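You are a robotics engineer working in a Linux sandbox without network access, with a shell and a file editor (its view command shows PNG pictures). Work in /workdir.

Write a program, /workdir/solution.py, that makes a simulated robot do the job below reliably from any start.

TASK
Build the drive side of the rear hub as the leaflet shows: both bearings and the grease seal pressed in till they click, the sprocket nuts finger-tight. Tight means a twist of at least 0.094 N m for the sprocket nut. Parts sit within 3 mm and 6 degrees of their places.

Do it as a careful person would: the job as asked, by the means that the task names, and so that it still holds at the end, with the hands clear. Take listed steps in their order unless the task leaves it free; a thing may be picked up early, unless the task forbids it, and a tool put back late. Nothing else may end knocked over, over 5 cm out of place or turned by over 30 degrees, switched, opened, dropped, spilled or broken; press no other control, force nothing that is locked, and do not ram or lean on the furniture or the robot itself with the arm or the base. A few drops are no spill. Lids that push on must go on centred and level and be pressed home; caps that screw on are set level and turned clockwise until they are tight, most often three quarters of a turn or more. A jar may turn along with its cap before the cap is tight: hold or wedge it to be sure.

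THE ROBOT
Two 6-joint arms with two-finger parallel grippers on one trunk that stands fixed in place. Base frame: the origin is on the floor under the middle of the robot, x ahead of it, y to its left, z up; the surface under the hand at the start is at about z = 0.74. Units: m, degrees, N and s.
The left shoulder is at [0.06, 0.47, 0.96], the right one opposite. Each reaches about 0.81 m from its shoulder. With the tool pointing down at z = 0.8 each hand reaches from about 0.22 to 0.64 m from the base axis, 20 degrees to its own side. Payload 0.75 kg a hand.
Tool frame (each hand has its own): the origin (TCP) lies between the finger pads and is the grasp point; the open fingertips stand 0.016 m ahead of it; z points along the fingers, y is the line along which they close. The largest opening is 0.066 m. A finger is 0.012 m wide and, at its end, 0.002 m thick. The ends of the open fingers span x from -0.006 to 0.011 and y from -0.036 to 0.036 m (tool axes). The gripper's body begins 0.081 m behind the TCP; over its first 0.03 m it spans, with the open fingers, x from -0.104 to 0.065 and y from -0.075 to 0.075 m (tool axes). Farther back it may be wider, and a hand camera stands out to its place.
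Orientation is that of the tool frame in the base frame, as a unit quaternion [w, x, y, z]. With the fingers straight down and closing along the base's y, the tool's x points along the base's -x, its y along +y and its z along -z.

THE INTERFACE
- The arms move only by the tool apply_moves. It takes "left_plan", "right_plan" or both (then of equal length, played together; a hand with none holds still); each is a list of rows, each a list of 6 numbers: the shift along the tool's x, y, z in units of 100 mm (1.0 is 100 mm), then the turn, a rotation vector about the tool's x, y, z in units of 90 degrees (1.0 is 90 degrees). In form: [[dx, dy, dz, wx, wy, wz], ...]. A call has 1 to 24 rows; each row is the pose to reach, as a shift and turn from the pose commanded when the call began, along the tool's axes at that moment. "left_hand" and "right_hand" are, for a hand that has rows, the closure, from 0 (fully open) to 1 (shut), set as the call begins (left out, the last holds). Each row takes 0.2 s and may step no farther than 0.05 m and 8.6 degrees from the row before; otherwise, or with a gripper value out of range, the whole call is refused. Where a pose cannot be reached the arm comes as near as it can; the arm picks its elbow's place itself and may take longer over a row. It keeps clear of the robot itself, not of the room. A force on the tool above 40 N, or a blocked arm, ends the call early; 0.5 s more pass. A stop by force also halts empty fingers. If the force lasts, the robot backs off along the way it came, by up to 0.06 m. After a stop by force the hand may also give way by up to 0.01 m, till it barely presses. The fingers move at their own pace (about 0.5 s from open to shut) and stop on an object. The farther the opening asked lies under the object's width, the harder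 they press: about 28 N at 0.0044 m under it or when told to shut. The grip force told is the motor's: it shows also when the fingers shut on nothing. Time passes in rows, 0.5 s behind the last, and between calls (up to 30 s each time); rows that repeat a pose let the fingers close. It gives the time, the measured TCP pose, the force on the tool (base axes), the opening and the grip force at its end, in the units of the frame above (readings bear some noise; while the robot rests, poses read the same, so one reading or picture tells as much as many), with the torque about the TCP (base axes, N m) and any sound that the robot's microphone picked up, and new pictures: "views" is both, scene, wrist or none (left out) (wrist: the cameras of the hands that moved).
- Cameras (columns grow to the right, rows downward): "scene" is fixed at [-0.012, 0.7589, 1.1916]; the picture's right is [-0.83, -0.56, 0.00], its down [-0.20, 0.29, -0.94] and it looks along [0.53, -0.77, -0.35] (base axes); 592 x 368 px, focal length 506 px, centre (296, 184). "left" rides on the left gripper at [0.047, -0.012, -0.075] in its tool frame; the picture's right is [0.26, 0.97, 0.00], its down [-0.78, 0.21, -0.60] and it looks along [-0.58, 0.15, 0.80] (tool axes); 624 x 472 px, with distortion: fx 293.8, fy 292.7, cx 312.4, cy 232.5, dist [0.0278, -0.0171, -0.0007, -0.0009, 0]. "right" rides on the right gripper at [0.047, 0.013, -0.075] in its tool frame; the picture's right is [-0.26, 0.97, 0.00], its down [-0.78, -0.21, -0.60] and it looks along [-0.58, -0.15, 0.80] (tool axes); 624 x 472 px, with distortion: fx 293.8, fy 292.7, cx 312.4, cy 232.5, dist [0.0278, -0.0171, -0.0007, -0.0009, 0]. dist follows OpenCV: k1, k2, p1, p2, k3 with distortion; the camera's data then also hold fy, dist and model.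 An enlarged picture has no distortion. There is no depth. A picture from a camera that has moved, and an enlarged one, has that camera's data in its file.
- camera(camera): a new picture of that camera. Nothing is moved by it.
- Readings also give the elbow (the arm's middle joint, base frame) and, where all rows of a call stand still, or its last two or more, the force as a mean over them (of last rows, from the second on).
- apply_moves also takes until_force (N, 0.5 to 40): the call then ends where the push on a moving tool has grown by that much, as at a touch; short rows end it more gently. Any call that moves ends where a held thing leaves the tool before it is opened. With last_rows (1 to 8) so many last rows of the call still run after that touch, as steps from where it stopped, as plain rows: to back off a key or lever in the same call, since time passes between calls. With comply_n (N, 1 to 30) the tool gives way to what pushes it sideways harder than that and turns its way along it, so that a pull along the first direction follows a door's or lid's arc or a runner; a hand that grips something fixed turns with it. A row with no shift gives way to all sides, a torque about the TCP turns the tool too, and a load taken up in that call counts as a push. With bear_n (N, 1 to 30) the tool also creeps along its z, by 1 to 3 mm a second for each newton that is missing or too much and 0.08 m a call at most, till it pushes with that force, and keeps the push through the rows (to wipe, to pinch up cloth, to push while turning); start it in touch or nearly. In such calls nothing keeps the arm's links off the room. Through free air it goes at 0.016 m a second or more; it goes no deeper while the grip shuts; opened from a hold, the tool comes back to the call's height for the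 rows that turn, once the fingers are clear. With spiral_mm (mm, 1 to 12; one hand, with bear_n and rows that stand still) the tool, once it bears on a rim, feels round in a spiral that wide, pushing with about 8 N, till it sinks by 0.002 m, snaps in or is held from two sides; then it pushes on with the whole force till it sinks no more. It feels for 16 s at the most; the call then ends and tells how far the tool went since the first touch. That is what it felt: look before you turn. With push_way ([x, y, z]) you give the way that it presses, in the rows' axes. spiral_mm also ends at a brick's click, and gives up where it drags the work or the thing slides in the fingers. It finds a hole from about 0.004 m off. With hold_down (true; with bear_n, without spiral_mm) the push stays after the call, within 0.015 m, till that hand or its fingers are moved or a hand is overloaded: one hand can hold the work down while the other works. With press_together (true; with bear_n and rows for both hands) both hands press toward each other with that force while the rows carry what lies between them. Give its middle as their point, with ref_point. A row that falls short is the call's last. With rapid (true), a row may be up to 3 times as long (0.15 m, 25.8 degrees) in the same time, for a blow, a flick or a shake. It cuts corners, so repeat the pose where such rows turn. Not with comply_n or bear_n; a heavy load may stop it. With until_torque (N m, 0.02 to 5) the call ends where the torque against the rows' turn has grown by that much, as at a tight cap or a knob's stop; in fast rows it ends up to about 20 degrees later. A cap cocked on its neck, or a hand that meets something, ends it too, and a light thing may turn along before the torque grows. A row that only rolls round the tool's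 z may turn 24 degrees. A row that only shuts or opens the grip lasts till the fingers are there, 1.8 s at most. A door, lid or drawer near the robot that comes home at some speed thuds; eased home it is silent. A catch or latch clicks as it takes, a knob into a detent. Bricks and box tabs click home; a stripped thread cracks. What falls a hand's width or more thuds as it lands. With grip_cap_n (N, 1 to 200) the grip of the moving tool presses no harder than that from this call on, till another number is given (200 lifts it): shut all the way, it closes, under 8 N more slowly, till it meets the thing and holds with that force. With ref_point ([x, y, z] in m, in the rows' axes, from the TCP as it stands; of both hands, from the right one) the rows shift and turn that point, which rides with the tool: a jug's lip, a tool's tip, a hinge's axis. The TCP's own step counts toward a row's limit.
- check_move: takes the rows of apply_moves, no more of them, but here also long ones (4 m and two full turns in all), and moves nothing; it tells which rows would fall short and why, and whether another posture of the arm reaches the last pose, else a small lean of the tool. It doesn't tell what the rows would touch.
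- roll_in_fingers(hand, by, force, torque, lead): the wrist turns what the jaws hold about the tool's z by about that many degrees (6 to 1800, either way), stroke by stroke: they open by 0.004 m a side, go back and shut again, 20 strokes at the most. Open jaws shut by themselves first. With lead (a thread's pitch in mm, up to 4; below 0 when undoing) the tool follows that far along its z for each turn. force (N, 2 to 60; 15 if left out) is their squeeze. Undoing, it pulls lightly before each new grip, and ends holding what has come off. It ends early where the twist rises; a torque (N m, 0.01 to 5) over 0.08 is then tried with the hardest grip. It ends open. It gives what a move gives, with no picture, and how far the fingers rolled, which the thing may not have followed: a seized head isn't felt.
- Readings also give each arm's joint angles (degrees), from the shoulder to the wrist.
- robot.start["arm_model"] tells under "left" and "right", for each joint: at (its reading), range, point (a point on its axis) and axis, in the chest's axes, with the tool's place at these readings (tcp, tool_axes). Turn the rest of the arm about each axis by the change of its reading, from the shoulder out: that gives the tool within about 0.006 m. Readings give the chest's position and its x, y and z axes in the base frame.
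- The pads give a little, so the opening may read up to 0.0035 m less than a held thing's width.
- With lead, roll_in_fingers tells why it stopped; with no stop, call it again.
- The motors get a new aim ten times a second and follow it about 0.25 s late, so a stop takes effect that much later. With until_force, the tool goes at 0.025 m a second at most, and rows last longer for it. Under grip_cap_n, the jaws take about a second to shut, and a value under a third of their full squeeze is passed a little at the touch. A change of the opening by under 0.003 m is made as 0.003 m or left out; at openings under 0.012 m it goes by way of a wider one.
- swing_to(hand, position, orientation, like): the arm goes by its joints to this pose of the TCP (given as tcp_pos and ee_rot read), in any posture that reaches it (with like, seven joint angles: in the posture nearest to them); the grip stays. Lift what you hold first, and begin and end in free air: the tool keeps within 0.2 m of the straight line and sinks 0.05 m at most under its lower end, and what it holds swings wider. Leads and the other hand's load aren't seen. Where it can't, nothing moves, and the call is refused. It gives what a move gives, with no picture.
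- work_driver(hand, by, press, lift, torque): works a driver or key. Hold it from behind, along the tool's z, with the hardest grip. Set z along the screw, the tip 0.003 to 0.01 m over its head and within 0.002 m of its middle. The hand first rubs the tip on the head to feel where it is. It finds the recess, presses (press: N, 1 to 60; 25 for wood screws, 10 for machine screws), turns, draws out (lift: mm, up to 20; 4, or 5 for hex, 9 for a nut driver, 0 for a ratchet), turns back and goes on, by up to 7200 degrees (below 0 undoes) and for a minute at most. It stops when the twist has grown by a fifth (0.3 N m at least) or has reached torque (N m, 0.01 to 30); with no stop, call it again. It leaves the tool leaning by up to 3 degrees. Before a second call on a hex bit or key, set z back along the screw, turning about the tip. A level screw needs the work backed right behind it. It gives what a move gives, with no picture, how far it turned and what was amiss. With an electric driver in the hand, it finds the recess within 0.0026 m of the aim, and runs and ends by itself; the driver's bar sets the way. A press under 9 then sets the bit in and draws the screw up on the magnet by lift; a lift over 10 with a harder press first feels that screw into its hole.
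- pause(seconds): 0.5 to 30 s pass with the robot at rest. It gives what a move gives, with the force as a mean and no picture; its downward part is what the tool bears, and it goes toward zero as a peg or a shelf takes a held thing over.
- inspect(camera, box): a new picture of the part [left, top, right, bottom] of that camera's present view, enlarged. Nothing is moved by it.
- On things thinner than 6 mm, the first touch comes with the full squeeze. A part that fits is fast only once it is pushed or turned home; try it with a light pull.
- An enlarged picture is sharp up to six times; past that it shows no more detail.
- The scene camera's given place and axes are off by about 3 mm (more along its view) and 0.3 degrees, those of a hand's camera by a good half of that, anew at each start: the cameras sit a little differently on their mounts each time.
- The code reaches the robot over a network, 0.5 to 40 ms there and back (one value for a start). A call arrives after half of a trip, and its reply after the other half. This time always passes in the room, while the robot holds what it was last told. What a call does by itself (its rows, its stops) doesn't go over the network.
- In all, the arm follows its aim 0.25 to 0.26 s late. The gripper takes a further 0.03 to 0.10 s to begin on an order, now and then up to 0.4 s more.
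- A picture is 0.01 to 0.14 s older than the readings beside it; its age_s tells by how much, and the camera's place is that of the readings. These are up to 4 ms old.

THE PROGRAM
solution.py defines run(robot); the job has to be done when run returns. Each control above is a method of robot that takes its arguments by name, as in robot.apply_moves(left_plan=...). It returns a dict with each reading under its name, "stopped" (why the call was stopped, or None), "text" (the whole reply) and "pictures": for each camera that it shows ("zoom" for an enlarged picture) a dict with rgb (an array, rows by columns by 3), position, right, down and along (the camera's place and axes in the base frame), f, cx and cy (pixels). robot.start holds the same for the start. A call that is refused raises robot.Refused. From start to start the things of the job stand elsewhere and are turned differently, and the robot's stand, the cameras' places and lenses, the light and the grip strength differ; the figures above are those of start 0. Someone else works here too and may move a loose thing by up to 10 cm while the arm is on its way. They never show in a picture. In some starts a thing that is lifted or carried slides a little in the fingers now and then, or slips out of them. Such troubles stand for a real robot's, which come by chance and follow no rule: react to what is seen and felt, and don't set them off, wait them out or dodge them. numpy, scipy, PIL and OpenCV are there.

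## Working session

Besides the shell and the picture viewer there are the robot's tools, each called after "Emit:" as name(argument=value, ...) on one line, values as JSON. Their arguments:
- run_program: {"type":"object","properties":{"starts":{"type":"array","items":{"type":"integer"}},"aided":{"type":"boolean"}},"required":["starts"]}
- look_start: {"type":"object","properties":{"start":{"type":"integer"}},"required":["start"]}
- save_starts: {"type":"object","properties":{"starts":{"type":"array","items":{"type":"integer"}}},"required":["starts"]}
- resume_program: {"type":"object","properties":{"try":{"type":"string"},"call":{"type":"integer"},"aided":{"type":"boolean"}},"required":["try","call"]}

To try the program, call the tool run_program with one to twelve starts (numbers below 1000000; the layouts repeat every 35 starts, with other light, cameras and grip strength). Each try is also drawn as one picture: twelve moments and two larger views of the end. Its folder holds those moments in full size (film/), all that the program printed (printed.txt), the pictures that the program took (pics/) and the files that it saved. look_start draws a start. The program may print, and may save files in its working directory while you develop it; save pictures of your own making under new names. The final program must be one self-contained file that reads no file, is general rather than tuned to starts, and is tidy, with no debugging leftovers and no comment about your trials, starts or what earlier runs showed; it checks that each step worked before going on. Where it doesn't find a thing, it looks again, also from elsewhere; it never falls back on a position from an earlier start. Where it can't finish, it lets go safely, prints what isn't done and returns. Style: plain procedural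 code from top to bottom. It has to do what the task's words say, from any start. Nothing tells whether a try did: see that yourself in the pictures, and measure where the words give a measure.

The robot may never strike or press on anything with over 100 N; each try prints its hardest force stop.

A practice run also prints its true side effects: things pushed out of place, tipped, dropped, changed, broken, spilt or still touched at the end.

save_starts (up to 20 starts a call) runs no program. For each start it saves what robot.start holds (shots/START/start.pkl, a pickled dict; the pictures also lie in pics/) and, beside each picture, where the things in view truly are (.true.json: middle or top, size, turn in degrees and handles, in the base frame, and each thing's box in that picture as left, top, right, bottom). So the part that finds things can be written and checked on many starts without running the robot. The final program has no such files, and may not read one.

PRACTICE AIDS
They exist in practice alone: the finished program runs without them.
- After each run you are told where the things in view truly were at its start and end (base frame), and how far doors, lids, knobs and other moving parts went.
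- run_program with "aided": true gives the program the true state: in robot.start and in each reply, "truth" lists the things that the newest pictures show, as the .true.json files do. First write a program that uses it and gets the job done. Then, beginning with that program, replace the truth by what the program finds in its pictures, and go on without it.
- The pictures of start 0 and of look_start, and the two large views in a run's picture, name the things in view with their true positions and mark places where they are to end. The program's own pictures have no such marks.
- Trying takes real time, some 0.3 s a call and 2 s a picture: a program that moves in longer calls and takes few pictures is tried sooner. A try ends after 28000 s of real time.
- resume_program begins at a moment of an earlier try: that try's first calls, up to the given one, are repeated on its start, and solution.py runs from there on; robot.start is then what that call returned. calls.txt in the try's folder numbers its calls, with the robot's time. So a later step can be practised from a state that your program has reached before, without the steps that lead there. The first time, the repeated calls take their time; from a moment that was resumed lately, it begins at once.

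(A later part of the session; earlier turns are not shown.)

```bash
cd /workdir; cat src/70_looking.py src/72_finding.py
```

```text
# ---------------------------------------------------------------- looking, and learning the arms' errors from the hub

def look(arm, centre=None, radius=0.0):
    """A picture from the hand's camera, enlarged on a ball if one is given; its pose is corrected. The places
    that later pictures give, against that of the first since a reading, show how the arm has crept."""
    optics, share = arm.optics, 1.0
    if centre is not None:
        optics.pose = tool_of(arm) @ arm.mount
        rim = pixels_of(optics, centre + radius * np.vstack([optics.pose[:3, :2].T, -optics.pose[:3, :2].T]))
        share = np.clip((np.ptp(rim, axis=0) / optics.size).max(), 1 / 6, 1)
    if share > 0.9:
        view = view_of(cell.robot.camera(camera=arm.hand)["pictures"][arm.hand])
    else:
        half = optics.size / 2 * share
        middle = np.clip((rim.min(0) + rim.max(0)) / 2, half, optics.size - half)
        box = [round(v) for v in np.r_[middle - half, middle + half]]
        view = view_of(cell.robot.inspect(camera=arm.hand, box=box)["pictures"]["zoom"])
    if arm.read_mount is None:
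        arm.read_mount = inverse(tool_at(arm.told, arm.joints)) @ view.pose
    arm.joints = joints_for(arm.told, view.pose @ inverse(arm.read_mount))
    view.arm, view.gap, view.joints = arm, arm.gap, arm.joints
    place_view(view)
    mask_fingers(view, view.tool, arm.gap)
    return view


def place_view(view):
    view.tool = tool_of(view.arm, view.joints)
    view.pose = view.tool @ view.arm.mount


def viewpoints(arm, target, distances, spot=-16 * DEG):
    """Joint readings that show a point in the part of the picture that the fingers leave free, the angle of
    each line of sight from the vertical, and its length."""
    azimuth, slant, roll, distance = (grid.ravel() for grid in np.meshgrid(
        np.arange(0, 360, 20) * DEG, np.arange(0, 61, 10) * DEG, np.arange(0, 360, 20) * DEG, distances))
    sight = spin(2, azimuth) @ spin(1, math.pi - slant) @ spin(2, roll)
    cameras = np.tile(np.eye(4), (len(sight), 1, 1))
    cameras[:, :3, :3] = sight @ turn([spot, 0, 0])
    cameras[:, :3, 3] = target - sight[:, :, 2] * distance[:, None]
    tools = cameras @ inverse(arm.mount)
    joints = joints_for(arm.true, tools)
    good = (joint_margin(joints) > 3 * DEG) & (tools[:, 2, 2] < -0.5)
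    return joints[good], slant[good], distance[good]


def effort(arm, joints):
    """About how long the way to these joint readings is, in metres at the tool."""
    return np.abs((joints - arm.joints) * [0.6, 0.6, 0.4, 0.33, 0.33, 0.33]).max(-1)


def first_clear(arm, joints, cost, needed):
    """The cheapest of these joint readings at which the hand is clear of everything, or None."""
    order = np.argsort(cost)
    for batch in np.array_split(order, len(order) // 40 + 1):
        if len(batch):
            clear = room_for(arm, joints[batch], moving_balls(arm), obstacles(arm.held), needed) >= needed
            if clear.any():
                return joints[batch[clear.argmax()]]
    return None


def look_down_on(arm, target, distance, slant=0.0):
    """Bring the camera over a point. Tells whether a place for it was found."""
    take_turn(arm)
    joints, slants, distances = viewpoints(arm, target, distance * np.array([1, 1.15, 1.3, 1.5]))
    goal = first_clear(arm, joints, 3 * np.abs(slants - slant) + 6 * distances + 0.6 * effort(arm, joints), 60 * MM)
    return goal is not None and travel(arm, goal)


def wobble_at(view, point):
    """The covariance, about a point, of what the readings leave unknown of a camera's pose."""
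    away = lever(point - view.tool[:3, 3] + view.arm.true.lengths[2] * view.tool[:3, 2])
    return away @ np.linalg.inv(firmness(0.4 * MM, 0.12 * DEG)) @ away.T


def take_sighting(view, found):
    """Note where a view showed the hub and its tray, and work out anew the errors of that arm and its camera."""
    arm, chain = view.arm, view.arm.true
    firm = np.linalg.inv(4 * np.linalg.inv(found.firm + firmness(0.1, 1.0)) + wobble_at(view, found.pose[:3, 3]))
    arm.sightings.append((view.joints, inverse(view.pose) @ found.pose, firm))
    spread = np.r_[[0.3] * 3, np.array([0.3, 0.3, 20, 1e-3, 1, 1, 3, 2, 4]) * DEG, [1.8 * MM] * 3, [0.2 * DEG] * 3]
    for _ in range(3):
        normal = np.diag(1 / spread ** 2)
        pull = -normal @ np.r_[0, 0, 0, turn_vector(turn_onto(UP, chain.axes[:, 2]))[:2], 0, chain.offsets,
                               step_between(arm.told_mount, arm.mount)]
        for joints, seen, firm in arm.sightings:
            tool = tool_of(arm, joints)
            camera = tool @ arm.mount
            hub = camera @ seen
            slopes = np.hstack([lever(hub[:3, 3] - chain.shoulder), jacobian(chain, joints, hub[:3, 3]),
                                lever(hub[:3, 3] - camera[:3, 3]) @ np.kron(np.eye(2), tool[:3, :3])])
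            miss = step_between(ORIGIN, hub)
            weight = firm / max(1.0, miss @ firm @ miss / 25) ** 0.5
            normal += slopes.T @ weight @ slopes
            pull -= slopes.T @ weight @ miss
        step = np.linalg.solve(normal, pull)
        chain.shoulder, chain.axes = chain.shoulder + step[:3], turn(step[3:6]) @ chain.axes
        chain.offsets, arm.mount = chain.offsets + step[6:12], nudged(arm.mount, step[12:])
    place_view(view)


def search_hub(view):
    """The best fit of the hub anywhere on the table in a picture."""
    best, where = -1.0, ORIGIN
    steps = np.arange(-48, 49, 6) * MM
    shifts = np.stack(np.meshgrid(steps, steps, [0]), -1).reshape(-1, 3)
    for x, y in itertools.product(np.arange(-0.2, 0.21, 0.1), np.arange(-0.4, 0.41, 0.1)):
        pose = pose_of((x, y, 0))
        points, tangents = outline(view, HUB, pose, most=200)
        if len(points) > 60:
            normals = drawn(view, points, tangents, pose)[1]
            scores = agreement(view, pixels_of(view, carry(pose, points) + shifts[:, None]), normals, 2).mean(1)
            if scores.max() * min(1, len(points) / 200) > best:
                best, where = scores.max() * min(1, len(points) / 200), shifted(pose, shifts[scores.argmax()])
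    return fit(view, HUB, where, firmness(0.02, 4 * DEG), search=10, reaches=(9, 7, 5, 3, 3))


def find_hub(arm):
    """Look over the table from several places until the hub shows."""
    for x, y in ((0, 0), (0, -0.18), (0, 0.18), (0.1, 0), (-0.1, -0.08)):
        if look_down_on(arm, np.array([x, y, 0]), 0.4):
            view = look(arm)
            found = search_hub(view)
            if found.share > 0.55 and found.count > 200:
                for other in cell.arms:
                    if other is not arm and not other.sightings:
                        other.true.shoulder = other.true.shoulder - found.pose[:3, 3] * [1, 1, 0]
                take_sighting(view, found)
                return True
    return False


def calibrate(arm):
    """See the hub from postures that differ as much as they can."""
    top = UP * 60 * MM
    joints, slant, distance = viewpoints(arm, top, [0.22, 0.27, 0.33, 0.4])
    scale, visited, doubt = np.array([3, 3, 1.5, 1, 1.5, 0.5]), [arm.joints], 12 * MM
    for _ in range(7):
        novelty = np.min([np.linalg.norm((joints - seen) * scale, axis=1) for seen in visited], 0)
        goal = first_clear(arm, joints, 8 * distance + 0.7 * effort(arm, joints) - np.minimum(novelty, 2), 45 * MM)
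        if goal is None:
            break
        visited.append(goal)
        travel(arm, goal)
        view = look(arm, top, 85 * MM + doubt)
        found = fit(view, HUB, ORIGIN, firmness(doubt, doubt * 5), search=view.focal[0] * doubt * 10,
                    reaches=(12, 7, 4, 3))
        if found.share > 0.5 and found.count > 150:
            take_sighting(view, found)
            doubt = max(4 * MM, 0.7 * doubt)
    return len(arm.sightings) >= 4


def set_up(robot):
    cell.robot, cell.clicks, cell.mishaps, cell.failures = robot, 0, [], []
    cell.hub = SimpleNamespace(kind="hub", pose=ORIGIN, placed=True)
    cell.things = [cell.hub]
    cell.arms = [new_arm(robot.start, hand) for hand in HANDS]
    take_readings(robot.start)
    for arm in cell.arms:
        arm.true.shoulder = arm.told.shoulder - [0.53, 0.05, 0.74 - TABLE]
        arm.aim, arm.astray, arm.parked = tool_at(arm.told, arm.joints), True, False
        arm.bias, arm.held, arm.sightings = np.zeros(6), None, []
        arm.optics = view_of(robot.start["pictures"][arm.hand])
        arm.mount = arm.told_mount = inverse(arm.aim) @ arm.optics.pose


# ---------------------------------------------------------------- finding the loose parts

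# Per paint: weights on the logarithms of red, green and blue that make it stand out, by how much it has to, and
# the parts that it may belong to.
PAINTS = {"red": ((1, -1, 0), 0.17, ("hub bearing", "seal")),
          "yellow": ((0.5, 0.5, -1), 0.3, ("nut", "sleeve", "driver")),
          "blue": ((-1, 0, 1), 0.16, ("carrier bearing", "collar")),
          "green": ((-1, 1, 0), 0.12, ("O-ring",)),
          "dark": ((-1 / 3,) * 3, 0.22, ("rubber", "tube", "collar")),
          "bright": ((1 / 3,) * 3, 0.2, ("collar",))}
# The angles about their y axis by which parts may have fallen over.
FALLS = {"tube": (90,), "collar": (90,), "sleeve": (106, 180), "nut": (90, 180), "rubber": (-90, -180)}
# The large parts show as circles: radius, height, and whether the edges there run along the circle or across it.
CIRCLES = {"sprocket": ((27.7, 14, 1), (68.5, 14, -1)), "carrier": ((62.5, 21, 1), (26.9, 38.4, 1), (20.2, 38.7, 1))}
PATCHES = [np.array([x, y, 0]) for k, y in enumerate((-0.36, -0.175, 0, 0.175, 0.35))
           for x in (-0.175, -0.025, 0.125)[::1 - 2 * (k % 2)]]


def tints_of(view, pixels):
    return np.log(sample(view.rgb, pixels).astype(np.float32) + 8)


def blobs_in(view, centre, reach, keenness):
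    """Small patches of colour within reach of a point on the tray, as (paint, place), strongest first."""
    steps = np.arange(-reach - 50 * MM, reach + 50 * MM, MM)
    ground = centre + np.stack(np.meshgrid(steps, steps, [0], indexing="ij"), -1)[:, :, 0]
    pixels = pixels_of(view, ground)
    tints, seen = cv2.GaussianBlur(tints_of(view, pixels), (0, 0), 0.8), in_sight(view, pixels)
    wanted = seen & (np.abs(ground - centre).max(-1) < reach) & (ground[..., 0] > TABLE_EDGE - 10 * MM)
    wanted &= (ground[..., 0] < 185 * MM) | (keenness > 1)
    blobs = []
    for paint, (weights, least, _) in PAINTS.items():
        tint = tints @ np.float32(weights)
        plain = np.max([cv2.morphologyEx(tint, cv2.MORPH_OPEN, np.ones(size)) for size in ((47, 47), (1, 95), (95, 1))], 0)
        strength = cv2.GaussianBlur((tint - plain) * seen, (0, 0), 3.5) * keenness / least
        peaks = wanted & (strength > 1) & (strength == cv2.dilate(strength, np.ones((21, 21))))
        blobs += [(value, paint, place) for value, place in zip(strength[peaks], ground[peaks])]
    return [blob[1:] for blob in sorted(blobs, key=lambda blob: -blob[0])]


def circles_in(view, name, centre, reach):
    """The free place within reach of a point that best shows the circles of a large part, and how well."""
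    steps, radial = np.arange(-reach, reach, 3 * MM), spin(2, np.arange(0, 360, 11.25) * DEG)[:, :, 0]
    places, scores = centre + np.stack(np.meshgrid(steps, steps, [0]), -1).reshape(-1, 3), 0.0
    for radius, height, sign in CIRCLES[name]:
        points = places[:, None] + (radius * radial + height * UP) * MM
        pixels, normals = drawn(view, points, np.cross(UP, radial), ORIGIN)
        scores += sign * agreement(view, pixels, normals, 2).mean(1) / len(CIRCLES[name])
    order = np.argsort(-scores)[:300]
    best = order[covered(obstacles()[1:], places[order] + UP * 30 * MM, view.pose[:3, 3]).argmin()]
    return places[best], scores[best]


def covered(bodies, points, eye):
    """Which points an eye cannot see for these bodies."""
    return np.any([hidden_by(solids, carry(inverse(pose), points), carry(inverse(pose), eye))
                   for solids, pose in bodies], 0)


def has_its_paint(view, name, pose):
    """Whether a part that lay so would stand out from its surroundings in its own colour."""
    kind, middle, eye = KINDS[name], middle_of(name, pose), view.pose[:3, 3]
    paints = [paint for paint, (_, _, names) in PAINTS.items() if name in names]
    if not paints:
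        return True
    steps = np.linspace(-1, 1, 40) * (kind.reach + 4 * MM)
    points = middle + np.stack(np.meshgrid(steps, steps, [0.0]), -1).reshape(-1, 3) @ view.pose[:3, :3].T
    points = points[in_sight(view, pixels_of(view, points)) & ~covered(obstacles()[1:], points, eye)]
    own = covered([(kind.solids, pose)], 2 * points - eye, eye)
    if own.sum() < 20 or own.all():
        return False
    weights, least, _ = PAINTS[paints[-1]]
    tints = tints_of(view, pixels_of(view, points))
    if paints == ["dark"] and np.ptp(np.median(tints[own], 0)) > 0.4:
        return False
    steel = name in ("hub bearing", "carrier bearing", "collar")
    contrast = np.quantile(tints[own] @ weights, 0.75 if steel else 0.4) - np.median(tints[~own] @ weights)
    return contrast > (-0.1 if name == "collar" else least)


def ground_under(points):
    """The height of the table, the tray or the work under each point; their very edges don't count."""
    ground = floor_under(points, -1.5 * MM)
    for solids, pose in [(TRAY + PROPS, ORIGIN)] + [(KINDS[thing.kind].solids, thing.pose) for thing in cell.things
                                                    if thing.placed]:
        for solid in solids:
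            hull = carry(pose, solid.points)[:, :2]
            near = np.flatnonzero(np.all((points[:, :2] > hull.min(0)) & (points[:, :2] < hull.max(0)), 1))
            if len(near):
                above = carry(inverse(pose), points[near] * [1, 1, 0] + UP)
                ground[near] = np.maximum(ground[near], 1 - first_hit(solid, above, np.tile(-pose[2, :3], (len(near), 1))))
    return ground


def grounded(view, name, pose):
    """Slide a part along the line of sight to where it rests on what is under it."""
    ray = middle_of(name, pose) - view.pose[:3, 3]
    points = carry(pose, KINDS[name].skin)
    points = points[:, None] + np.array([[1, 1, 0], [-1, -1, 0], [1, -1, 0], [-1, 1, 0]]) * MM
    gaps = points[:, 0, 2] - ground_under(points.reshape(-1, 3)).reshape(-1, 4).min(1)
    return shifted(pose, -ray / ray[2] * gaps.min())


def lying(name, fall):
    """The rotation of a part that has fallen over by so many degrees; a nut falls on one of its flats."""
    return spin(1, fall * DEG) @ spin(2, 30 * DEG * (name == "nut"))


def lies_of(name, fine):
    """The rotations in which a part can lie on a flat top, for each side that it can lie on."""
    kind = KINDS[name]
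    upright = spin(2, np.arange(0, 360 / kind.folds, fine) * DEG if kind.folds else [0.0])
    anyhow = spin(2, np.arange(0, 180 if kind.flips else 360, fine) * DEG)
    return [upright] + [(upright if abs(fall) == 180 else anyhow) @ lying(name, fall) for fall in FALLS.get(name, ())]


def leans_at(name, place):
    """The rotations in which a part can lean over a step in the ground at a place."""
    around = spin(2, np.arange(0, 360, 15) * DEG)[:, :, 0]
    heights = ground_under(place + around * (KINDS[name].reach + 4 * MM))
    if name in CIRCLES or np.ptp(heights) < 3 * MM:
        return []
    axis = unit(np.cross(heights @ around, UP))
    return [[turn(axis * lean * DEG) @ upright for upright in lies_of(name, 15)[0] for lean in (15, 27, 40)]]


def recognise(view, name, place, doubt):
    """The best fit of a part that rests at the height of a place, its middle within `doubt` of the sight line to it."""
    kind, screens, eye = KINDS[name], obstacles(), view.pose[:3, 3]
    scale = view.focal[0] / np.linalg.norm(place - eye)

    def best_of(rotations, tilt):
        poses = []
        for rotation in rotations:
            height = -((kind.skin - UP * kind.height / 2) @ rotation[2]).min()
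            middle = on_level(view, pixels_of(view, place), place[2] + height)[0]
            poses.append(pose_of(middle, rotation) @ pose_of(-UP * kind.height / 2))

        def firm_for(pose):
            return firmness(np.array([8, 8, 4]) * MM, np.array([tilt, tilt, 12]) * DEG,
                            pivot=middle_of(name, pose) - pose[:3, 3])
        return best_fit(view, kind.solids, poses, firm_for, screens, doubt * scale, 3, 50 if doubt > 0.5 * kind.reach else 120)

    fine, tilt = (3, 3) if name in CIRCLES else (10, 1)
    found = best_of(lies_of(name, fine)[0], tilt)
    for rotations, tilt in [(lies, 1) for lies in lies_of(name, fine)[1:]] + [(leans, 10) for leans in leans_at(name, place)]:
        if found.share < 0.93:
            other = best_of(rotations, tilt)
            found = other if other.evidence > found.evidence + 0.015 * tilt * abs(found.evidence) else found
    found.kind, found.pose, found.placed = name, grounded(view, name, found.pose), False
    if found.count < 40 or not has_its_paint(view, name, found.pose):
        found.share, found.evidence = 0.0, -1.0
    return found


def overlaps(thing, others):
    """Whether a part would take up the room of one of some others."""
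    points = carry(thing.pose, KINDS[thing.kind].skin)
    return any(np.linalg.norm(middle_of(thing.kind, thing.pose) - middle_of(other.kind, other.pose)) < 8 * MM
               or min(distance_to(solid, carry(inverse(other.pose), points)).min()
                      for solid in KINDS[other.kind].solids) < -3 * MM for other in others)


def missing():
    """The kinds of which not every part is known."""
    return [name for name in KINDS if sum(thing.kind == name for thing in cell.things) < {"rubber": 4, "nut": 4}.get(name, 1)]


def sight_onto(view, place):
    """Where the line of sight to a place meets the table, the tray or a known thing, and whether it is a thing."""
    eye = view.pose[:3, 3]
    way = on_level(view, pixels_of(view, place), floor_under(place))[0] - eye
    hits = [first_hit(solid, carry(inverse(pose), eye[None]), (way @ pose[:3, :3])[None])[0]
            for solids, pose in obstacles() for solid in solids]
    return eye + way * min(1.0, *hits), min(hits[len(TRAY + PROPS):]) < 1


def search_large(arm, centre):
    """Look round a point for the sprocket and the carrier, and from close by at what may be them."""
    view = look(arm)
    for name in sorted(set(CIRCLES) & set(missing())):
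        place, score = circles_in(view, name, centre, 0.18)
        if score > 0.18 and look_down_on(arm, place, 0.26):
            close = look(arm, place + UP * 15 * MM, 0.095)
            place = circles_in(close, name, place, 0.02)[0]
            adopt(recognise(close, name, grounded(close, name, pose_of(place))[:3, 3], 4 * MM), 0.6)


def identify(arm, rough, names=()):
    """Tell from an enlarged picture what lies where a part was roughly found, and how."""
    middle, kind = middle_of(rough.kind, rough.pose), KINDS[rough.kind]
    view = look(arm, middle, kind.reach + 12 * MM)
    under = on_level(view, pixels_of(view, middle), carry(rough.pose, kind.skin)[:, 2].min())[0]
    rivals = [name for name in KINDS if name in names or 0.7 < KINDS[name].reach / kind.reach < 1.4]
    return max((recognise(view, name, under, 0.4 * kind.reach) for name in rivals), key=lambda each: each.evidence)


def search_patch(arm, centre, hopes, keenness):
    """Add to the hopes what looks like a missing small part round a point. A keen search also looks on top of things."""
    view = look(arm, centre, 0.125)
    for paint, place in blobs_in(view, centre, 0.1, keenness):
        names, likely = PAINTS[paint][2], [hope for hope in hopes if hope.share > 0.75]
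        place, on_thing = sight_onto(view, place)
        if on_thing and keenness == 1 or likely and covered([(KINDS[hope.kind].solids, hope.pose) for hope in likely],
                                                            place[None], view.pose[:3, 3])[0]:
            continue
        fits = [recognise(view, name, place, 0.9 * KINDS[name].reach) for name in names if name in missing()]
        rough = max(fits, key=lambda found: found.evidence, default=None)
        if rough and rough.share > 0.45 and not overlaps(rough, cell.things + likely):
            found = identify(arm, rough, names)
            if not adopt(found, 0.88) and found.share > 0.55:
                hopes.append(found)


def adopt(found, least):
    """Take a fit for a missing part if it is good enough and there is room for it. Tells whether it was taken."""
    good = found.share > least and found.kind in missing() and not overlaps(found, cell.things)
    if good:
        cell.things.append(found)
    return good


def arm_for(place):
    return min(cell.arms, key=lambda arm: np.linalg.norm(arm.true.shoulder - place) + 0.08 * arm.parked)


def search(names, places, keenness, slant=0.0):
    """Look round these places in turn until no part of these kinds is missing. What is left in doubt is then looked
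    at from close by."""
    hopes = []
    for centre in places:
        wanted, arm = set(missing()) & set(names), arm_for(centre)
        if wanted & set(CIRCLES) and look_down_on(arm, centre, 0.3, slant):
            search_large(arm, centre)
        if wanted - set(CIRCLES) and look_down_on(arm, centre, 0.3, slant):
            search_patch(arm, centre, hopes, keenness)
    for hope in sorted(hopes, key=lambda each: -each.share):
        if hope.kind in missing() and not overlaps(hope, cell.things):
            middle = middle_of(hope.kind, hope.pose)
            arm = arm_for(middle)
            close = identify(arm, hope) if look_down_on(arm, middle, 0.18, 20 * DEG) else hope
            print('   doubt', hope.kind, round(hope.share, 2), np.round(middle / MM), '->', close.kind, round(close.share, 2), np.round(middle_of(close.kind, close.pose) / MM))  #D
            adopt(close if close.share > hope.share - 0.1 else hope, 0.62 if close.share > 0.5 else 0.8)


def search_again(names, near):
    """Look for missing parts of these kinds from some places outward, and then once more from other sides."""
    patches = sorted(PATCHES, key=lambda patch: np.linalg.norm(patch - near[0]))
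    for places in ([place * [1, 1, 0] for place in near], patches[:4], patches[4:]):
        search(names, places, 1.2)
    search(names, [patch + np.array([20, 50, 0]) * MM for patch in patches], 1.7, 25 * DEG)


def find_again(thing):
    """Forget where a part was, and look for it there and wherever it may have left the hand."""
    near, cell.mishaps = [middle_of(thing.kind, thing.pose)] + cell.mishaps[:2], []
    cell.things = [other for other in cell.things if other is not thing]
    search_again([thing.kind], near)
```

```bash
cd /workdir; cat src/45_parts.py src/30_hand_shape.py; cat dev/seq.py dev/xl.py dev/ed.py dev/pl2.py dev/sol_full.py; grep -n "^def \|^[A-Z_]* = " src/10_geometry.py src/20_shapes.py src/40_vision.py
```

```text
# ---------------------------------------------------------------- the hub, its tray and the parts

HUB = [lathe([(0, 50), (6, 50), (6, 127.5), (4.5, 129), (0, 129)]),
       lathe([(10.3, 19.5), (75, 19.5), (75, 22.5), (62.5, 22.5), (62.5, 53), (75, 53), (75, 56), (65, 56), (65, 83.3),
              (64.3, 84), (60.1, 84), (58.9, 82.8), (58.9, 61), (29, 61), (29, 79), (28, 80), (23, 80), (23, 85.4),
              (22.3, 86.1), (19.7, 86.1), (18.7, 85.1), (18.7, 74), (11.3, 74), (10.3, 73)]),
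       prism(rectangle(-95, 95, -85, 85), 0, 9.7, spacing=4.1)]
HUB += [prism(rectangle(27, 61, -3.05, 3.05, (45 + 90 * k) * DEG), 61, 81, spacing=2.3, bevel=1.5) for k in range(4)]
SLAB = [prism(rectangle(-189.8, 119.8, -389.9, 389.9), -9, 0, spacing=3.1)]
TRAY = [prism(rectangle(-189.8, 119.8, y, y + 11.5), 0, 19.3, spacing=3.1) for y in (378.4, -389.9)]
TRAY += [lathe([(0, 0), (25.5, 0), (25.5, 14.2), (22.5, 14.2), (22.5, 16), (0, 16)], 70, 300)]
PROPS = [lathe([(31, 0), (48, 0), (48, 9.8), (31, 9.8)], -107, -270)]
TABLE = -9 * MM
TABLE_EDGE = -232 * MM
STUDS = [50 * heading(k * 90 * DEG)[:2] for k in range(4)]
RUBBER_HALF = np.array([(-13.55, 3.6), (14, 3.6), (11.9, 15.9), (7.4, 27.1), (0, 37.9), (-13.55, 24.8)])
TEETH = [(radius * heading((k + share) * 2 * math.pi / 34))[:2] for k in range(34)
         for share, radius in ((-0.08, 72.2), (0.08, 72.2), (0.3, 65.5), (0.5, 64.5), (0.7, 65.5))]


def bearing_solids(inner, outer, shield):
    return [lathe([(inner + 0.7, 0), (shield[0], 0), (shield[1], 0), (outer - 0.8, 0), (outer, 0.8), (outer, 11.2),
                   (outer - 0.8, 12), (shield[1], 12), (shield[0], 12), (inner + 0.7, 12), (inner, 11.3), (inner, 0.7)])]


def kind_of(solids, mass, spots=((0, 0),), top=None, folds=0, flips=False):
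    """`spots` are places on a part's top for a fingertip to push on, and `folds` is the number of turns about its
    axis that leave it the same, 0 for a round one."""
    points = np.vstack([solid.points for solid in solids])
    skin = points[np.unique(np.round(points / (2.5 * MM)), axis=0, return_index=True)[1]]
    height, radius = points[:, 2].max(), np.hypot(*points.T[:2]).max()
    return SimpleNamespace(solids=solids, mass=mass, folds=folds, flips=flips, skin=skin, height=height, radius=radius,
                           reach=math.hypot(radius, height / 2),
                           spots=np.c_[np.array(spots) * MM, np.full(len(spots), top * MM if top else height)])


KINDS = {
    "hub": kind_of(HUB, 1.0, folds=1),
    "tube": kind_of([lathe(ring_profile(6.2, 9.75, 0, 46.5, 1, 0.8))], 0.06, polygon(8.3, 12), flips=True),
    "hub bearing": kind_of(bearing_solids(6.15, 18.5, (9, 15.65)), 0.06, polygon(14, 12), flips=True),
    "rubber": kind_of([prism(RUBBER_HALF, 1.1, 20, 1.4, 1.15),
                       prism(RUBBER_HALF[::-1] * [1, -1], 1.1, 20, 1.4, 1.15),
                       prism(rectangle(-12.2, 12.6, -3.6, 3.6), 0, 4.6)], 0.03,
                      [(x, side * y) for x, y in ((-8, 11), (7, 10), (-8, 22), (2, 25)) for side in (-1, 1)], folds=1),
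    "O-ring": kind_of([cord_ring(25, 1.5)], 0.002, polygon(25.5, 16), flips=True),
    "sleeve": kind_of([lathe([(6.65, 0), (11.2, 0), (11.5, 0.3), (11.5, 2.5), (8.3, 2.5), (8.3, 13.7), (7.5, 14.5),
                              (6.65, 14.5), (6.25, 14.1), (6.25, 0.4)])], 0.015, polygon(7.6, 12)),
    "carrier": kind_of([lathe([(16, 17.3), (62.5, 17.3), (62.5, 20.6), (61.5, 21.6), (26.9, 21.6), (26.9, 38.2),
                               (26.4, 38.7), (20.2, 38.7), (20.2, 19.7), (16, 19.7)])]
                       + [lathe([(0, 21.6), (3.8, 21.6), (3.8, 39.2), (3, 40), (0, 40)], *stud) for stud in STUDS]
                       + [prism(rectangle(32, 57, -3, 3, k * 90 * DEG), 0, 17.3, spacing=4) for k in range(4)], 0.25,
                       polygon(50, 8, 22.5 * DEG), 21.6, folds=4),
    "carrier bearing": kind_of(bearing_solids(8.55, 20, (11.2, 17.35)), 0.065, polygon(14.5, 12), flips=True),
    "seal": kind_of([lathe(ring_profile(12.4, 20, 0, 7.7, 1.2, 0.4))], 0.008, polygon(16.5, 12), flips=True),
    "collar": kind_of([lathe(ring_profile(6.2, 12, 0, 20, 1, 1))], 0.05, polygon(9.3, 12), flips=True),
    "sprocket": kind_of([prism(TEETH, 0, 5.9, spacing=3.7, holes=[polygon(27.7, 40)] + [
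        polygon(4.4, 12, middle=stud) for stud in STUDS] + [
        polygon(11.3, 24, middle=49 * heading((45 + k * 90) * DEG)[:2]) for k in range(4)])], 0.3,
                        polygon(58, 8, 20 * DEG), folds=2),
    "nut": kind_of([lathe([(4.3, 0), (8.15, 0), (8.15, 1.2), (4.3, 1.2)]),
                    prism(polygon(7.5, 6), 1.2, 10, 0.9, holes=[polygon(4.3, 20)])], 0.008, folds=6),
    "driver": kind_of([lathe([(0, 0), (18, 0), (18, 51), (21, 51), (21, 60), (19, 62), (0, 62)])], 0.08),
}
# A nut's thin flange doesn't keep it from lying level on one of its flats.
KINDS["nut"].skin = KINDS["nut"].skin[np.hypot(*KINDS["nut"].skin.T[:2]) < 7.6 * MM]


def middle_of(kind, pose):
    return carry(pose, UP * KINDS[kind].height / 2)


def obstacles(*ignored):
    return [(TRAY + PROPS, ORIGIN)] + [(KINDS[thing.kind].solids, thing.pose) for thing in cell.things
                                       if not any(thing is other for other in ignored)]


def floor_under(points, margin=0.0):
    """The height of the tray or the table under each point."""
    corners = SLAB[0].corners
    inside = (points[..., :2] > corners.min(0) - margin) & (points[..., :2] < corners.max(0) + margin)
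    return np.where(inside.all(-1), 0.0, TABLE)


# Cross-sections of a finger in the tool's frame: z, least x, most x, inner y, outer y (from the finger's tip).
FINGER = np.array([(16, -3.5, 8.5, 0, 2), (0, -8, 12, 1, 8.5), (-20, -14.5, 16, 3, 16.5), (-36, -20, 20, 4.5, 23),
                   (-43, -23, 26, 5.2, 25), (-52, -25, 28, 6, 26), (-72, -22, 22, 4, 25)]) * MM


def finger_sections(gap):
    """The corners of those cross-sections, by finger, section and corner."""
    return np.array([[[(x, side * (gap / 2 + y), z) for x in (x0, x1) for y in (y0, y1)]
                      for z, x0, x1, y0, y1 in FINGER] for side in (-1, 1)])


def mask_fingers(view, tool, gap):
    margin = 2 * round(view.focal[0] * 0.008) + 1
    for finger in pixels_of(view, carry(tool, finger_sections(gap))):
        for near, far in zip(finger, finger[1:]):
            hull = cv2.convexHull(np.round(np.clip(np.vstack([near, far]), -9000, 9000)).astype(np.int32))
            cv2.fillConvexPoly(view.blind, hull, 1)
            cv2.polylines(view.blind, [hull], True, 1, margin)


def hand_balls():
    """Balls (x, y, z, radius) that fill one finger, measured from its tip's inner face, and the hand's body."""
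    finger = []
    for z in np.array([16, 13.5, 11, 8, 4, 0, -5, -10, -16, -22, -29, -36, -43, -52, -62, -72]) * MM:
        x0, x1, y0, y1 = (np.interp(-z, -FINGER[:, 0], column) for column in FINGER.T[1:])
        finger += [(x, y, z, max(0.0, -0.04 * z)) for x in np.linspace(x0, x1, 5) for y in (y0, y1)]
    body = [(x, y, z, 13) for x in (-16, 16) for y in np.linspace(-67, 67, 9) for z in (-86, -102)]
    body += [(56, y, -85, 18) for y in (-13, 0, 13)]
    body += [(x, y, z, 14) for x, z in ((-58, -118), (-75, -113), (-92, -108), (-102, -121)) for y in (-14, 0, 14)]
    body += [(0, 0, z, 45) for z in (-135, -170, -205)]
    return np.array(finger), np.array(body) * MM


FINGER_BALLS, BODY_BALLS = hand_balls()


def hand_cloud(gap):
    """The balls of the whole hand, for one opening or an array of them."""
    finger = FINGER_BALLS + np.multiply.outer(gap, [[0, 0.5, 0, 0]])
    return np.concatenate([finger, finger * [1, -1, 1, 1], BODY_BALLS + 0 * finger[..., :1, :]], -2)
from tp import *
from dv import goals_for
import xl
def begin(robot,path,truthrun=None,n=None):
    restore(Counting(robot,0),path); cell.robot.n=n or cell.calls; trace(); prepare_grips(); LOG.settles=LOG.grips=False
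    if truthrun:
        T,cell.H=pickle.load(open(f'/workdir/runs/{truthrun}/truth.pkl','rb')); cell.things=things_from_truth(T,cell.H)
    if not any(t.kind=='hub' for t in cell.things): cell.hub=SimpleNamespace(kind='hub',pose=ORIGIN,placed=True); cell.things.append(cell.hub)
def peek(arm,kind,r=.07):
    LOG.n+=1; save_view(dv.look(arm,UP*.09,r),f'f{LOG.n:03d}'); print(f'  f{LOG.n:03d} now',truth_now(kind,cell.H))
def steps(a,b):
    for k in range(a,b):
        s=SEATS[k]; t0=time.time(); ok=dv.fit_part(s)
        print('DONE' if ok else 'FAILED',s.kind,[t for t in truth_now(s.kind,cell.H) if abs(t[0][0])<60 and abs(t[0][1])<60],f'{time.time()-t0:.0f}s'); checkpoint(f's{k}')
        if not ok: return False
    return True
def scene_zoom(point,name,half=50):
    v=view_of(cell.robot.start['pictures']['scene']) if 'scene' in cell.robot.start.get('pictures',{}) else getattr(LOG,'scene',None) or view_of(cell.robot.camera(camera='scene')['pictures']['scene'])
    LOG.scene=v; u=pixels_of(v,point+cell.H); w,h=half,half*368/592
    Image.fromarray(np.asarray(cell.robot.inspect(camera='scene',box=[round(u[0]-w),round(u[1]-h),round(u[0]+w),round(u[1]+h)])['pictures']['zoom']['rgb'])).save(name+'.png')
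def side_view(arm,point,name,r=.03):
    save_view(dv.look(arm,point,r),name)
def watch_grips(kind,r=.035):
    g0=dv.grip
    def grip(arm,gap,*a):
        def pk(tag):
            c=carry(tool_of(arm),TIP); LOG.n+=1; save_view(dv.look(arm,c,r),f'g{LOG.n:03d}'); scene_zoom(c,f'h{LOG.n:03d}')
            print(tag,LOG.n,r1(arm.gap),truth_now(kind,cell.H),r1(c))
        if gap==0: pk('open')
        g0(arm,gap,*a)
        if gap==0: pk('shut')
    dv.grip=grip
def watch(robot):
    """wrap the job's steps with reports and checkpoints"""
    fp,ts,fa=dv.fit_part,dv.take_stock,dv.find_again; T0=time.time(); cell.k=getattr(cell,'k',0)
    def clock(): return f"sim {cell.robot.last.get('time_s',0):.0f} real {time.time()-T0:.0f} call {cell.robot.n}"
    def fit_part(s):
        ok=fp(s); print('DONE' if ok else 'FAILED',s.kind,clock(),flush=True); cell.k+=1; cell.calls=cell.robot.n; save_cell(f's{cell.k-1}'); return ok
    def take_stock():
        ok=ts(); print('STOCK',ok,'missing',missing(),clock())
        print(' | '.join(f'{t.kind} {np.round(middle_of(t.kind,t.pose)/MM).astype(int).tolist()} t{angle_between(t.pose[:3,2],UP)/DEG:.0f} {t.share:.2f}' for t in cell.things[1:]),flush=True)
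        cell.calls=cell.robot.n; save_cell('stock'); return ok
    def find_again(t):
        old=list(cell.things); fa(t)
        print('   refound',[f'{x.kind} {r1(middle_of(x.kind,x.pose))} t{angle_between(x.pose[:3,2],UP)/DEG:.0f} {x.share:.2f}' for x in cell.things if not any(x is o for o in old)],clock(),flush=True)
    dv.fit_part,dv.take_stock,dv.find_again=fit_part,take_stock,find_again
import contextlib,resource,traceback
@contextlib.contextmanager
def quiet():
    t0=time.time()
    with open('log.txt','w',buffering=1) as f, contextlib.redirect_stdout(f):
        try: yield
        except Exception: traceback.print_exc(file=f)
    L=open('log.txt').read().splitlines()
    print(f"real {time.time()-t0:.0f} cpu {time.process_time():.0f} mem {resource.getrusage(resource.RUSAGE_SELF).ru_maxrss//1024} done {sum(l.startswith('DONE') for l in L)} |",L[-1][:150] if L else '')
def full(robot,seats=None):
  with quiet():
    r=Counting(robot); trace(); LOG.settles=LOG.grips=False; LOG.callers={'see_resting','see_held','register','see_placed','see_nut'}; watch(r)
    if seats is not None: dv.SEATS=seats
    dv.run(r)
def resume(robot,path,a,b):
  with quiet():
    begin(robot,path); cell.failures=getattr(cell,'failures',[]); LOG.callers={'see_resting','see_held','register','see_placed','see_nut'}; cell.k=a; watch(cell.robot)
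    for s in SEATS[a:b]:
        if not dv.fit_part(s): break
"""exploration helpers on top of src"""
from dv import *
import dv
NAMES={'distance tube':'tube','hub bearing':'hub bearing','cush rubber':'rubber','sealing ring':'O-ring','flanged sleeve':'sleeve','sprocket carrier':'carrier','carrier bearing':'carrier bearing','grease seal':'seal','axle collar':'collar','rear sprocket':'sprocket','sprocket nut':'nut','bearing driver':'driver'}
U6=np.r_[[MM]*3,[DEG]*3]
def save_view(view,name,**extra):
    Image.fromarray(view.rgb).save(name+'.png')
    pickle.dump(dict(pose=view.pose,focal=view.focal,centre=view.centre,lens=view.lens,tool=view.tool,gap=view.gap,hand=view.arm.hand,joints=view.joints,mount=view.arm.mount,told=view.arm.told_mount,**extra),open(name+'.pkl','wb'))
def report():
    for a in cell.arms:
        if a.sightings:
            M=np.array([step_between(ORIGIN,tool_of(a,j)@a.mount@s) for j,s,f in a.sightings])
            print(a.hand,len(M),'res',np.round(M.std(0)/U6,2))
def hub_truth(truth):
    return np.r_[np.array([t for t in truth if t['name']=='sealing ring'][0]['centre'][:2])-[.07,.3],.749]
def save_cell(name):
    r=cell.robot; del cell.robot
    pickle.dump(vars(cell),open(name+'.cell','wb')); cell.robot=r
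class Counting:
    def __init__(s,robot,n=0): s.r=robot; s.n=n; s.start=robot.start; s.Refused=robot.Refused; s.last=robot.start
    def snap(s,name):
        s.n+=1; Image.fromarray(np.asarray(s.r.camera(camera='scene')['pictures']['scene']['rgb'])).save(name+'.png')
    def __getattr__(s,k):
        f=getattr(s.r,k)
        def g(**a):
            s.n+=1; r=f(**a)
            if 'truth' in r or 'time_s' in r and 'truth' not in s.last: s.last=r
            extra=[l for l in r.get('text','').split('\n') if not any(l.startswith(p) for p in ('time_s','left_','right_','left joints','right joints','chest','picture','zoom','camera','stops so far'))and l.strip()]
            if (extra or r.get('stopped')) and k not in('inspect','camera'):
                print('  !!',s.n,k,r.get('stopped') or ' | '.join(extra)[:160])
                if r.get('stopped') and 'left the tool' not in r['stopped'] or any('thud' in l for l in extra):
                    fr=sys._getframe(1); st=[]
                    while fr and len(st)<7: st.append(fr.f_code.co_name); fr=fr.f_back
                    h='left' if 'left_plan' in a else 'right'
                    print('     at',st[2:],h,r[h+'_tcp_pos'],r[h+'_joint angles'],r[h+'_wrist_force'],r[h+'_finger_gap'])
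                    s.snap(f'stop{s.n}')
            return r
        return g
def restore(robot,path):
    vars(cell).update(pickle.load(open('/workdir/runs/'+path+'.cell','rb'))); cell.robot=robot
    if not hasattr(cell,'clicks'): cell.clicks=0
    if not hasattr(cell,'mishaps'): cell.mishaps=[]
    for a in cell.arms: a.read_mount=None
# ---- tracing of the src functions
LOG=SimpleNamespace(n=0,fits=True,t0=time.time(),draw=True)
def r1(v,u=MM): return np.round(np.asarray(v)/u,1).tolist()
def trace():
    look0,fit0,settle0,grip0=dv.look,dv.fit,dv.settle,dv.grip
    def fit(views,solids,pose,firm,*a,**k):
        f=fit0(views,solids,pose,firm,*a,**k); nm=[n for n,K in KINDS.items() if K.solids is solids]; nm=nm[0] if nm else 'hub'
        if LOG.fits and sys._getframe(1).f_code.co_name in LOG.callers:
            LOG.n+=1; d=step_between(pose,f.pose); v=views
            (print if LOG.loud else LOG.quiet)(f'  f{LOG.n:03d} {sys._getframe(1).f_code.co_name} {nm} share {f.share:.2f} n{f.count} d {r1(d[:3])} {r1(d[3:],DEG)}')
            if LOG.draw:
                Image.fromarray(overlay(v,[(solids,f.pose,a[0] if a else ())],dot=1)).save(f'f{LOG.n:03d}.png'); save_view(v,f'v{LOG.n:03d}',kind=nm,guess=pose,found=f.pose)
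        return f
    def settle(arm,goal,point=(0,0,.012),*a,**k):
        n=cell.robot.n; m0=miss_of(arm,goal,point); ok=settle0(arm,goal,point,*a,**k); m=miss_of(arm,goal,point)
        if LOG.settles: print(f'  settle {r1(m0[:3])} -> {r1(m[:3])} {r1(m[3:],DEG)} in {cell.robot.n-n}',ok)
        return ok
    def grip(arm,gap,*a,**k):
        r=grip0(arm,gap,*a,**k)
        if LOG.grips: print(f'  grip {gap/MM:.1f} -> {arm.gap/MM:.1f}')
        return r
    dv.fit,dv.settle,dv.grip=fit,settle,grip; globals().update(fit=fit,settle=settle,grip=grip)
LOG.callers={'see_resting','see_held','register','run','see_placed','<listcomp>','best_fit'}; LOG.settles=LOG.grips=True; LOG.loud=False; LOG.quiet=lambda s: open('fits.txt','a').write(s+'\n')
def truth_now(name,H):
    return [(r1(np.array(t['centre'])-H),t['tilt'],t['yaw']) for t in cell.robot.last['truth'] if NAMES.get(t['name'])==name]
def checkpoint(name):
    cell.calls=cell.robot.n; save_cell(name); print('CHECKPOINT',name,cell.robot.n)
def sub(f,a,b):
    f=f if '/' in f or f.startswith('solution') else __import__('glob').glob(f'/workdir/src/{f}_*.py')[0]
    s=open(f).read(); assert s.count(a)==1,(f,a,s.count(a)); open(f,'w').write(s.replace(a,b))
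from seq import *
from dv import *
prepare_grips()
def load(s,upto):
    vars(cell).update(pickle.load(open(RUNS[s]+'/cal.cell','rb'))); cell.failures=[]; cell.things=pickle.load(open(f'found{s}.pkl','rb'))
    for a in cell.arms: a.held=None
    for seat in SEATS[:upto]:
        t=[t for t in cell.things if t.kind==seat.kind and not t.placed][0]; t.pose=base_of(seat).pose@places_for(seat)[0]; t.placed=True
if __name__=='__main__':
  for s in (3,13,18):
    load(s,0); t=max([t for t in cell.things if t.kind=='rubber'],key=lambda t:t.pose[1,3]); print(s,r1(t.pose[:3,3]),'yaw',round(bearing_of(t.pose[:3,0])/DEG),'gap',r1(.3784-carry(t.pose,KINDS['rubber'].skin)[:,1].max()),[(o.kind,r1(o.pose[:3,3])) for o in cell.things if 0<np.linalg.norm(o.pose[:3,3]-t.pose[:3,3])<.09])
  for s in (9,18):
   for upto in (0,13):
    load(s,upto); t=max([t for t in cell.things if t.kind=='nut'],key=lambda t:t.pose[0,3]); m=middle_of('nut',t.pose); print(s,upto,r1(m),'axis',round(bearing_of(t.pose[:3,2])/DEG),'x',round(bearing_of(t.pose[:3,0])/DEG))
    for arm in cell.arms:
        out=[]
        for across in range(0,180,10):
            G=pinches(15,(1.5,),(2.5,),across=across,tilts=range(-66,67,3),frame=pose_of(m*[1,1,0]+UP*TABLE)); T=np.array([g[0] for g in G])
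            c=posture_cost(arm,T,.015); ok=np.isfinite(c)
            if ok.any():
                r=room_for(arm,joints_for(arm.true,T[ok]),hand_cloud(.023),obstacles(t)); tl=np.array([angle_between(x[:3,2],-UP)/DEG for x in T[ok]])
                out.append(f'{across}:{tl.min():.0f}-{tl.max():.0f} r{r.max()/MM:.0f}')
        print('  ',arm.hand,' '.join(out))
import sys; sys.path.insert(0,'/workdir/dev')
from seq import *
def run(robot): full(robot)
src/10_geometry.py:10:MM = 0.001
src/10_geometry.py:11:DEG = math.pi / 180
src/10_geometry.py:12:UP = np.array([0.0, 0.0, 1.0])
src/10_geometry.py:13:ORIGIN = np.eye(4)
src/10_geometry.py:18:def unit(v):
src/10_geometry.py:23:def turn(vector):
src/10_geometry.py:27:def spin(axis, angles):
src/10_geometry.py:38:def turn_vector(rotation):
src/10_geometry.py:42:def pose_of(position=(0, 0, 0), rotation=None):
src/10_geometry.py:50:def inverse(pose):
src/10_geometry.py:54:def carry(pose, points):
src/10_geometry.py:58:def shifted(pose, shift):
src/10_geometry.py:62:def nudged(pose, step):
src/10_geometry.py:67:def step_between(start, end):
src/10_geometry.py:71:def turn_onto(a, b):
src/10_geometry.py:79:def angle_between(a, b):
src/10_geometry.py:83:def wrapped(angle, period=2 * math.pi):
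src/10_geometry.py:87:def heading(angle):
src/10_geometry.py:91:def bearing_of(vector):
src/10_geometry.py:95:def cross_matrix(v):
src/10_geometry.py:99:def lever(offset):
src/20_shapes.py:5:def solid_of(points, **features):
src/20_shapes.py:12:def lathe(profile, x=0.0, y=0.0):
src/20_shapes.py:30:def cord_ring(radius, cord):
src/20_shapes.py:37:def prism(outline, bottom, top, spacing=2.0, bevel=0.0, holes=()):
src/20_shapes.py:57:def line_samples(lines, spacing):
src/20_shapes.py:67:def ring_profile(inner, outer, bottom, top, inner_chamfer, outer_chamfer):
src/20_shapes.py:73:def rectangle(x0, x1, y0, y1, angle=0.0):
src/20_shapes.py:77:def polygon(radius, count, angle=0.0, middle=(0, 0)):
src/20_shapes.py:81:def flank_lines(solid, eye):
src/20_shapes.py:97:def edges_of(solid, eye):
src/20_shapes.py:108:def first_hit(solid, starts, ways):
src/20_shapes.py:145:def polygon_distance(solid, flat):
src/20_shapes.py:156:def distance_to(solid, points):
src/20_shapes.py:164:def clearance(clouds, radii, bodies, enough):
src/20_shapes.py:184:def hidden_by(solids, points, eye):
src/40_vision.py:5:def view_of(picture):
src/40_vision.py:17:PIXEL_MIDDLE = 0.5
src/40_vision.py:20:def pixels_of(view, points):
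src/40_vision.py:33:def rays_of(view, pixels):
src/40_vision.py:40:def on_level(view, pixels, height):
src/40_vision.py:45:def sample(image, pixels):
src/40_vision.py:53:def in_sight(view, pixels):
src/40_vision.py:59:def edge_field(view, blur):
src/40_vision.py:71:def outline(view, solids, pose, screens=(), most=700):
src/40_vision.py:85:def drawn(view, points, tangents, pose):
src/40_vision.py:92:def agreement(view, pixels, normals, blur=0):
src/40_vision.py:98:def best_shift(view, pixels, normals, reach):
src/40_vision.py:109:def edges_across(view, pixels, normals, reach):
src/40_vision.py:124:def pixel_slopes(view, points, normals, origin):
src/40_vision.py:132:def firmness(shift, tilt, axes=ORIGIN[:3, :3], pivot=(0, 0, 0)):
src/40_vision.py:139:def fit(view, solids, pose, firm, screens=(), search=0, reaches=(9, 6, 4, 3)):
src/40_vision.py:172:def best_fit(view, solids, poses, firm_for, screens=(), search=12, tries=3, detail=50):
```

```bash
cd /workdir; for s in 0 1 2 4 5 7 12 13 17 18; do echo "--- $s"; grep -E "^== (sprocket|carrier) (left|right)|^DONE (sprocket|carrier) sim|FAILED (sprocket|carrier) sim" runs/062_start$s/log.txt | cut -c1-150 | head -9; done; ls runs | tail -8; cat runs/063*/printed.txt | cut -c1-170 | head -50
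```

```text
--- 0
== carrier right [  45. -185.    0.] t 0 -> [ 0.  0. 69.] t 0 cost 0.5 0.5 tilt 33 33 w 53.8 rise 0
DONE carrier sim 716 real 1275 call 463
== sprocket right [-108. -270.   10.] t 0 -> [-0.  0. 91.] t 0 cost 0.3 2.4 tilt 27 27 w 44.5 rise 18
DONE sprocket sim 960 real 1661 call 673
--- 1
== carrier right [  45. -185.    0.] t 0 -> [ 0.  0. 69.] t 0 cost 0.9 1.3 tilt 45 45 w 53.8 rise 0
DONE carrier sim 663 real 1196 call 420
== sprocket right [-107. -270.   10.] t 0 -> [-0.  1. 91.] t 0 cost 0.7 2.9 tilt 39 39 w 44.5 rise 18
DONE sprocket sim 899 real 1480 call 591
--- 2
== carrier right [  60. -225.    0.] t 0 -> [ -26. -156.    0.] t 0 cost 0.2 0.2 tilt 21 21 w 53.8 rise 0
== carrier left [ -27. -157.    0.] t 0 -> [ 0.  0. 69.] t 0 cost 1.0 0.5 tilt 33 33 w 53.8 rise 0
== carrier left [ -28. -143.    0.] t 0 -> [ 0.  0. 69.] t 0 cost 1.0 0.4 tilt 30 30 w 53.8 rise 0
FAILED carrier sim 1097 real 1520 call 723
--- 4
== carrier right [  45. -185.    0.] t 0 -> [ 0.  0. 69.] t 0 cost 0.3 0.4 tilt 24 24 w 53.8 rise 0
DONE carrier sim 675 real 1208 call 446
== sprocket right [-107. -270.   10.] t 0 -> [ 0. -1. 91.] t 0 cost 0.2 2.2 tilt 18 18 w 44.5 rise 18
DONE sprocket sim 1210 real 2282 call 861
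--- 5
== carrier right [  64. -193.    0.] t 0 -> [ 0.  0. 69.] t 0 cost 0.9 1.1 tilt 45 45 w 53.8 rise 0
DONE carrier sim 676 real 1174 call 404
== sprocket right [-107. -270.   10.] t 0 -> [-0. -1. 91.] t 0 cost 0.6 2.8 tilt 36 36 w 44.5 rise 18
== sprocket right [-104. -264.   10.] t 0 -> [-0. -1. 91.] t 0 cost 0.6 2.8 tilt 36 36 w 44.5 rise 18
DONE sprocket sim 1011 real 1642 call 696
--- 7
FAILED carrier sim 626 real 1144 call 458
--- 12
== carrier right [  45. -184.    0.] t 0 -> [ 0.  0. 69.] t 0 cost 0.5 0.8 tilt 33 33 w 53.8 rise 0
DONE carrier sim 734 real 1323 call 469
== sprocket right [-107. -270.   10.] t 0 -> [ 0. -0. 91.] t 0 cost 0.3 2.4 tilt 27 27 w 44.5 rise 18
DONE sprocket sim 1033 real 1712 call 684
--- 13
== carrier left [  45. -185.    0.] t 0 -> [ 0.  0. 69.] t 0 cost 0.5 0.3 tilt 27 27 w 53.8 rise 0
DONE carrier sim 653 real 1227 call 412
== sprocket left [-107. -270.   10.] t 0 -> [-1. -0. 91.] t 0 cost 0.2 2.1 tilt 15 15 w 44.5 rise 18
== sprocket left [  28. -211.    0.] t 0 -> [-1. -0. 91.] t 0 cost 0.4 2.2 tilt 21 21 w 44.5 rise 18
== sprocket left [  28. -304.    0.] t 0 -> [-1. -0. 91.] t 0 cost 1.4 2.8 tilt 42 42 w 44.5 rise 18
== sprocket left [  19. -297.    0.] t 0 -> [-1. -0. 91.] t 0 cost 1.2 2.7 tilt 39 39 w 44.5 rise 18
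== sprocket left [   5. -288.   10.] t 0 -> [-1. -0. 91.] t 0 cost 0.8 2.6 tilt 36 36 w 44.5 rise 18
== sprocket left [  -7. -265.    5.] t 4 -> [-1. -0. 91.] t 0 cost 0.5 2.4 tilt 26 30 w 44.5 rise 18
== sprocket left [ -12. -269.    6.] t 4 -> [-1. -0. 91.] t 0 cost 0.6 2.6 tilt 35 36 w 44.5 rise 18
--- 17
== carrier right [  45. -185.    0.] t 0 -> [ 0.  0. 69.] t 0 cost 2.2 4.0 tilt 57 57 w 53.8 rise 0
== carrier right [  42. -173.    0.] t 0 -> [ 0.  0. 69.] t 0 cost 2.4 4.3 tilt 57 57 w 53.8 rise 0
DONE carrier sim 805 real 1281 call 521
== sprocket right [-107. -269.   10.] t 0 -> [-0. -0. 91.] t 0 cost 0.9 3.2 tilt 45 45 w 44.5 rise 18
== sprocket right [-106. -273.   10.] t 0 -> [-0. -0. 91.] t 0 cost 0.9 3.3 tilt 45 45 w 44.5 rise 18
== sprocket right [-103. -272.   10.] t 0 -> [-0. -0. 91.] t 0 cost 0.8 3.4 tilt 42 42 w 44.5 rise 18
== sprocket right [-101. -276.   10.] t 0 -> [-0. -0. 91.] t 0 cost 1.3 3.5 tilt 42 42 w 44.5 rise 18
== sprocket right [-104. -279.   10.] t 0 -> [-0. -0. 91.] t 0 cost 0.9 3.8 tilt 45 45 w 44.5 rise 18
== sprocket right [-104. -280.   10.] t 0 -> [-0. -0. 91.] t 0 cost 1.0 3.3 tilt 45 45 w 44.5 rise 18
--- 18
== carrier right [  62. -220.    0.] t 0 -> [ 0.  0. 69.] t 0 cost 0.2 0.2 tilt 15 15 w 53.8 rise 0
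DONE carrier sim 783 real 1345 call 513
062_start17
062_start18
062_start2
062_start4
062_start5
062_start7
063_start13
064_start13
real 66 cpu 2 mem 129 done 0 | +0.0 +2.0 /1  q [64.5 46.2] aim-q [-0.04  0.55] F [ 5. -7. -0.] 9 tau [-1.2 -2.4]
```

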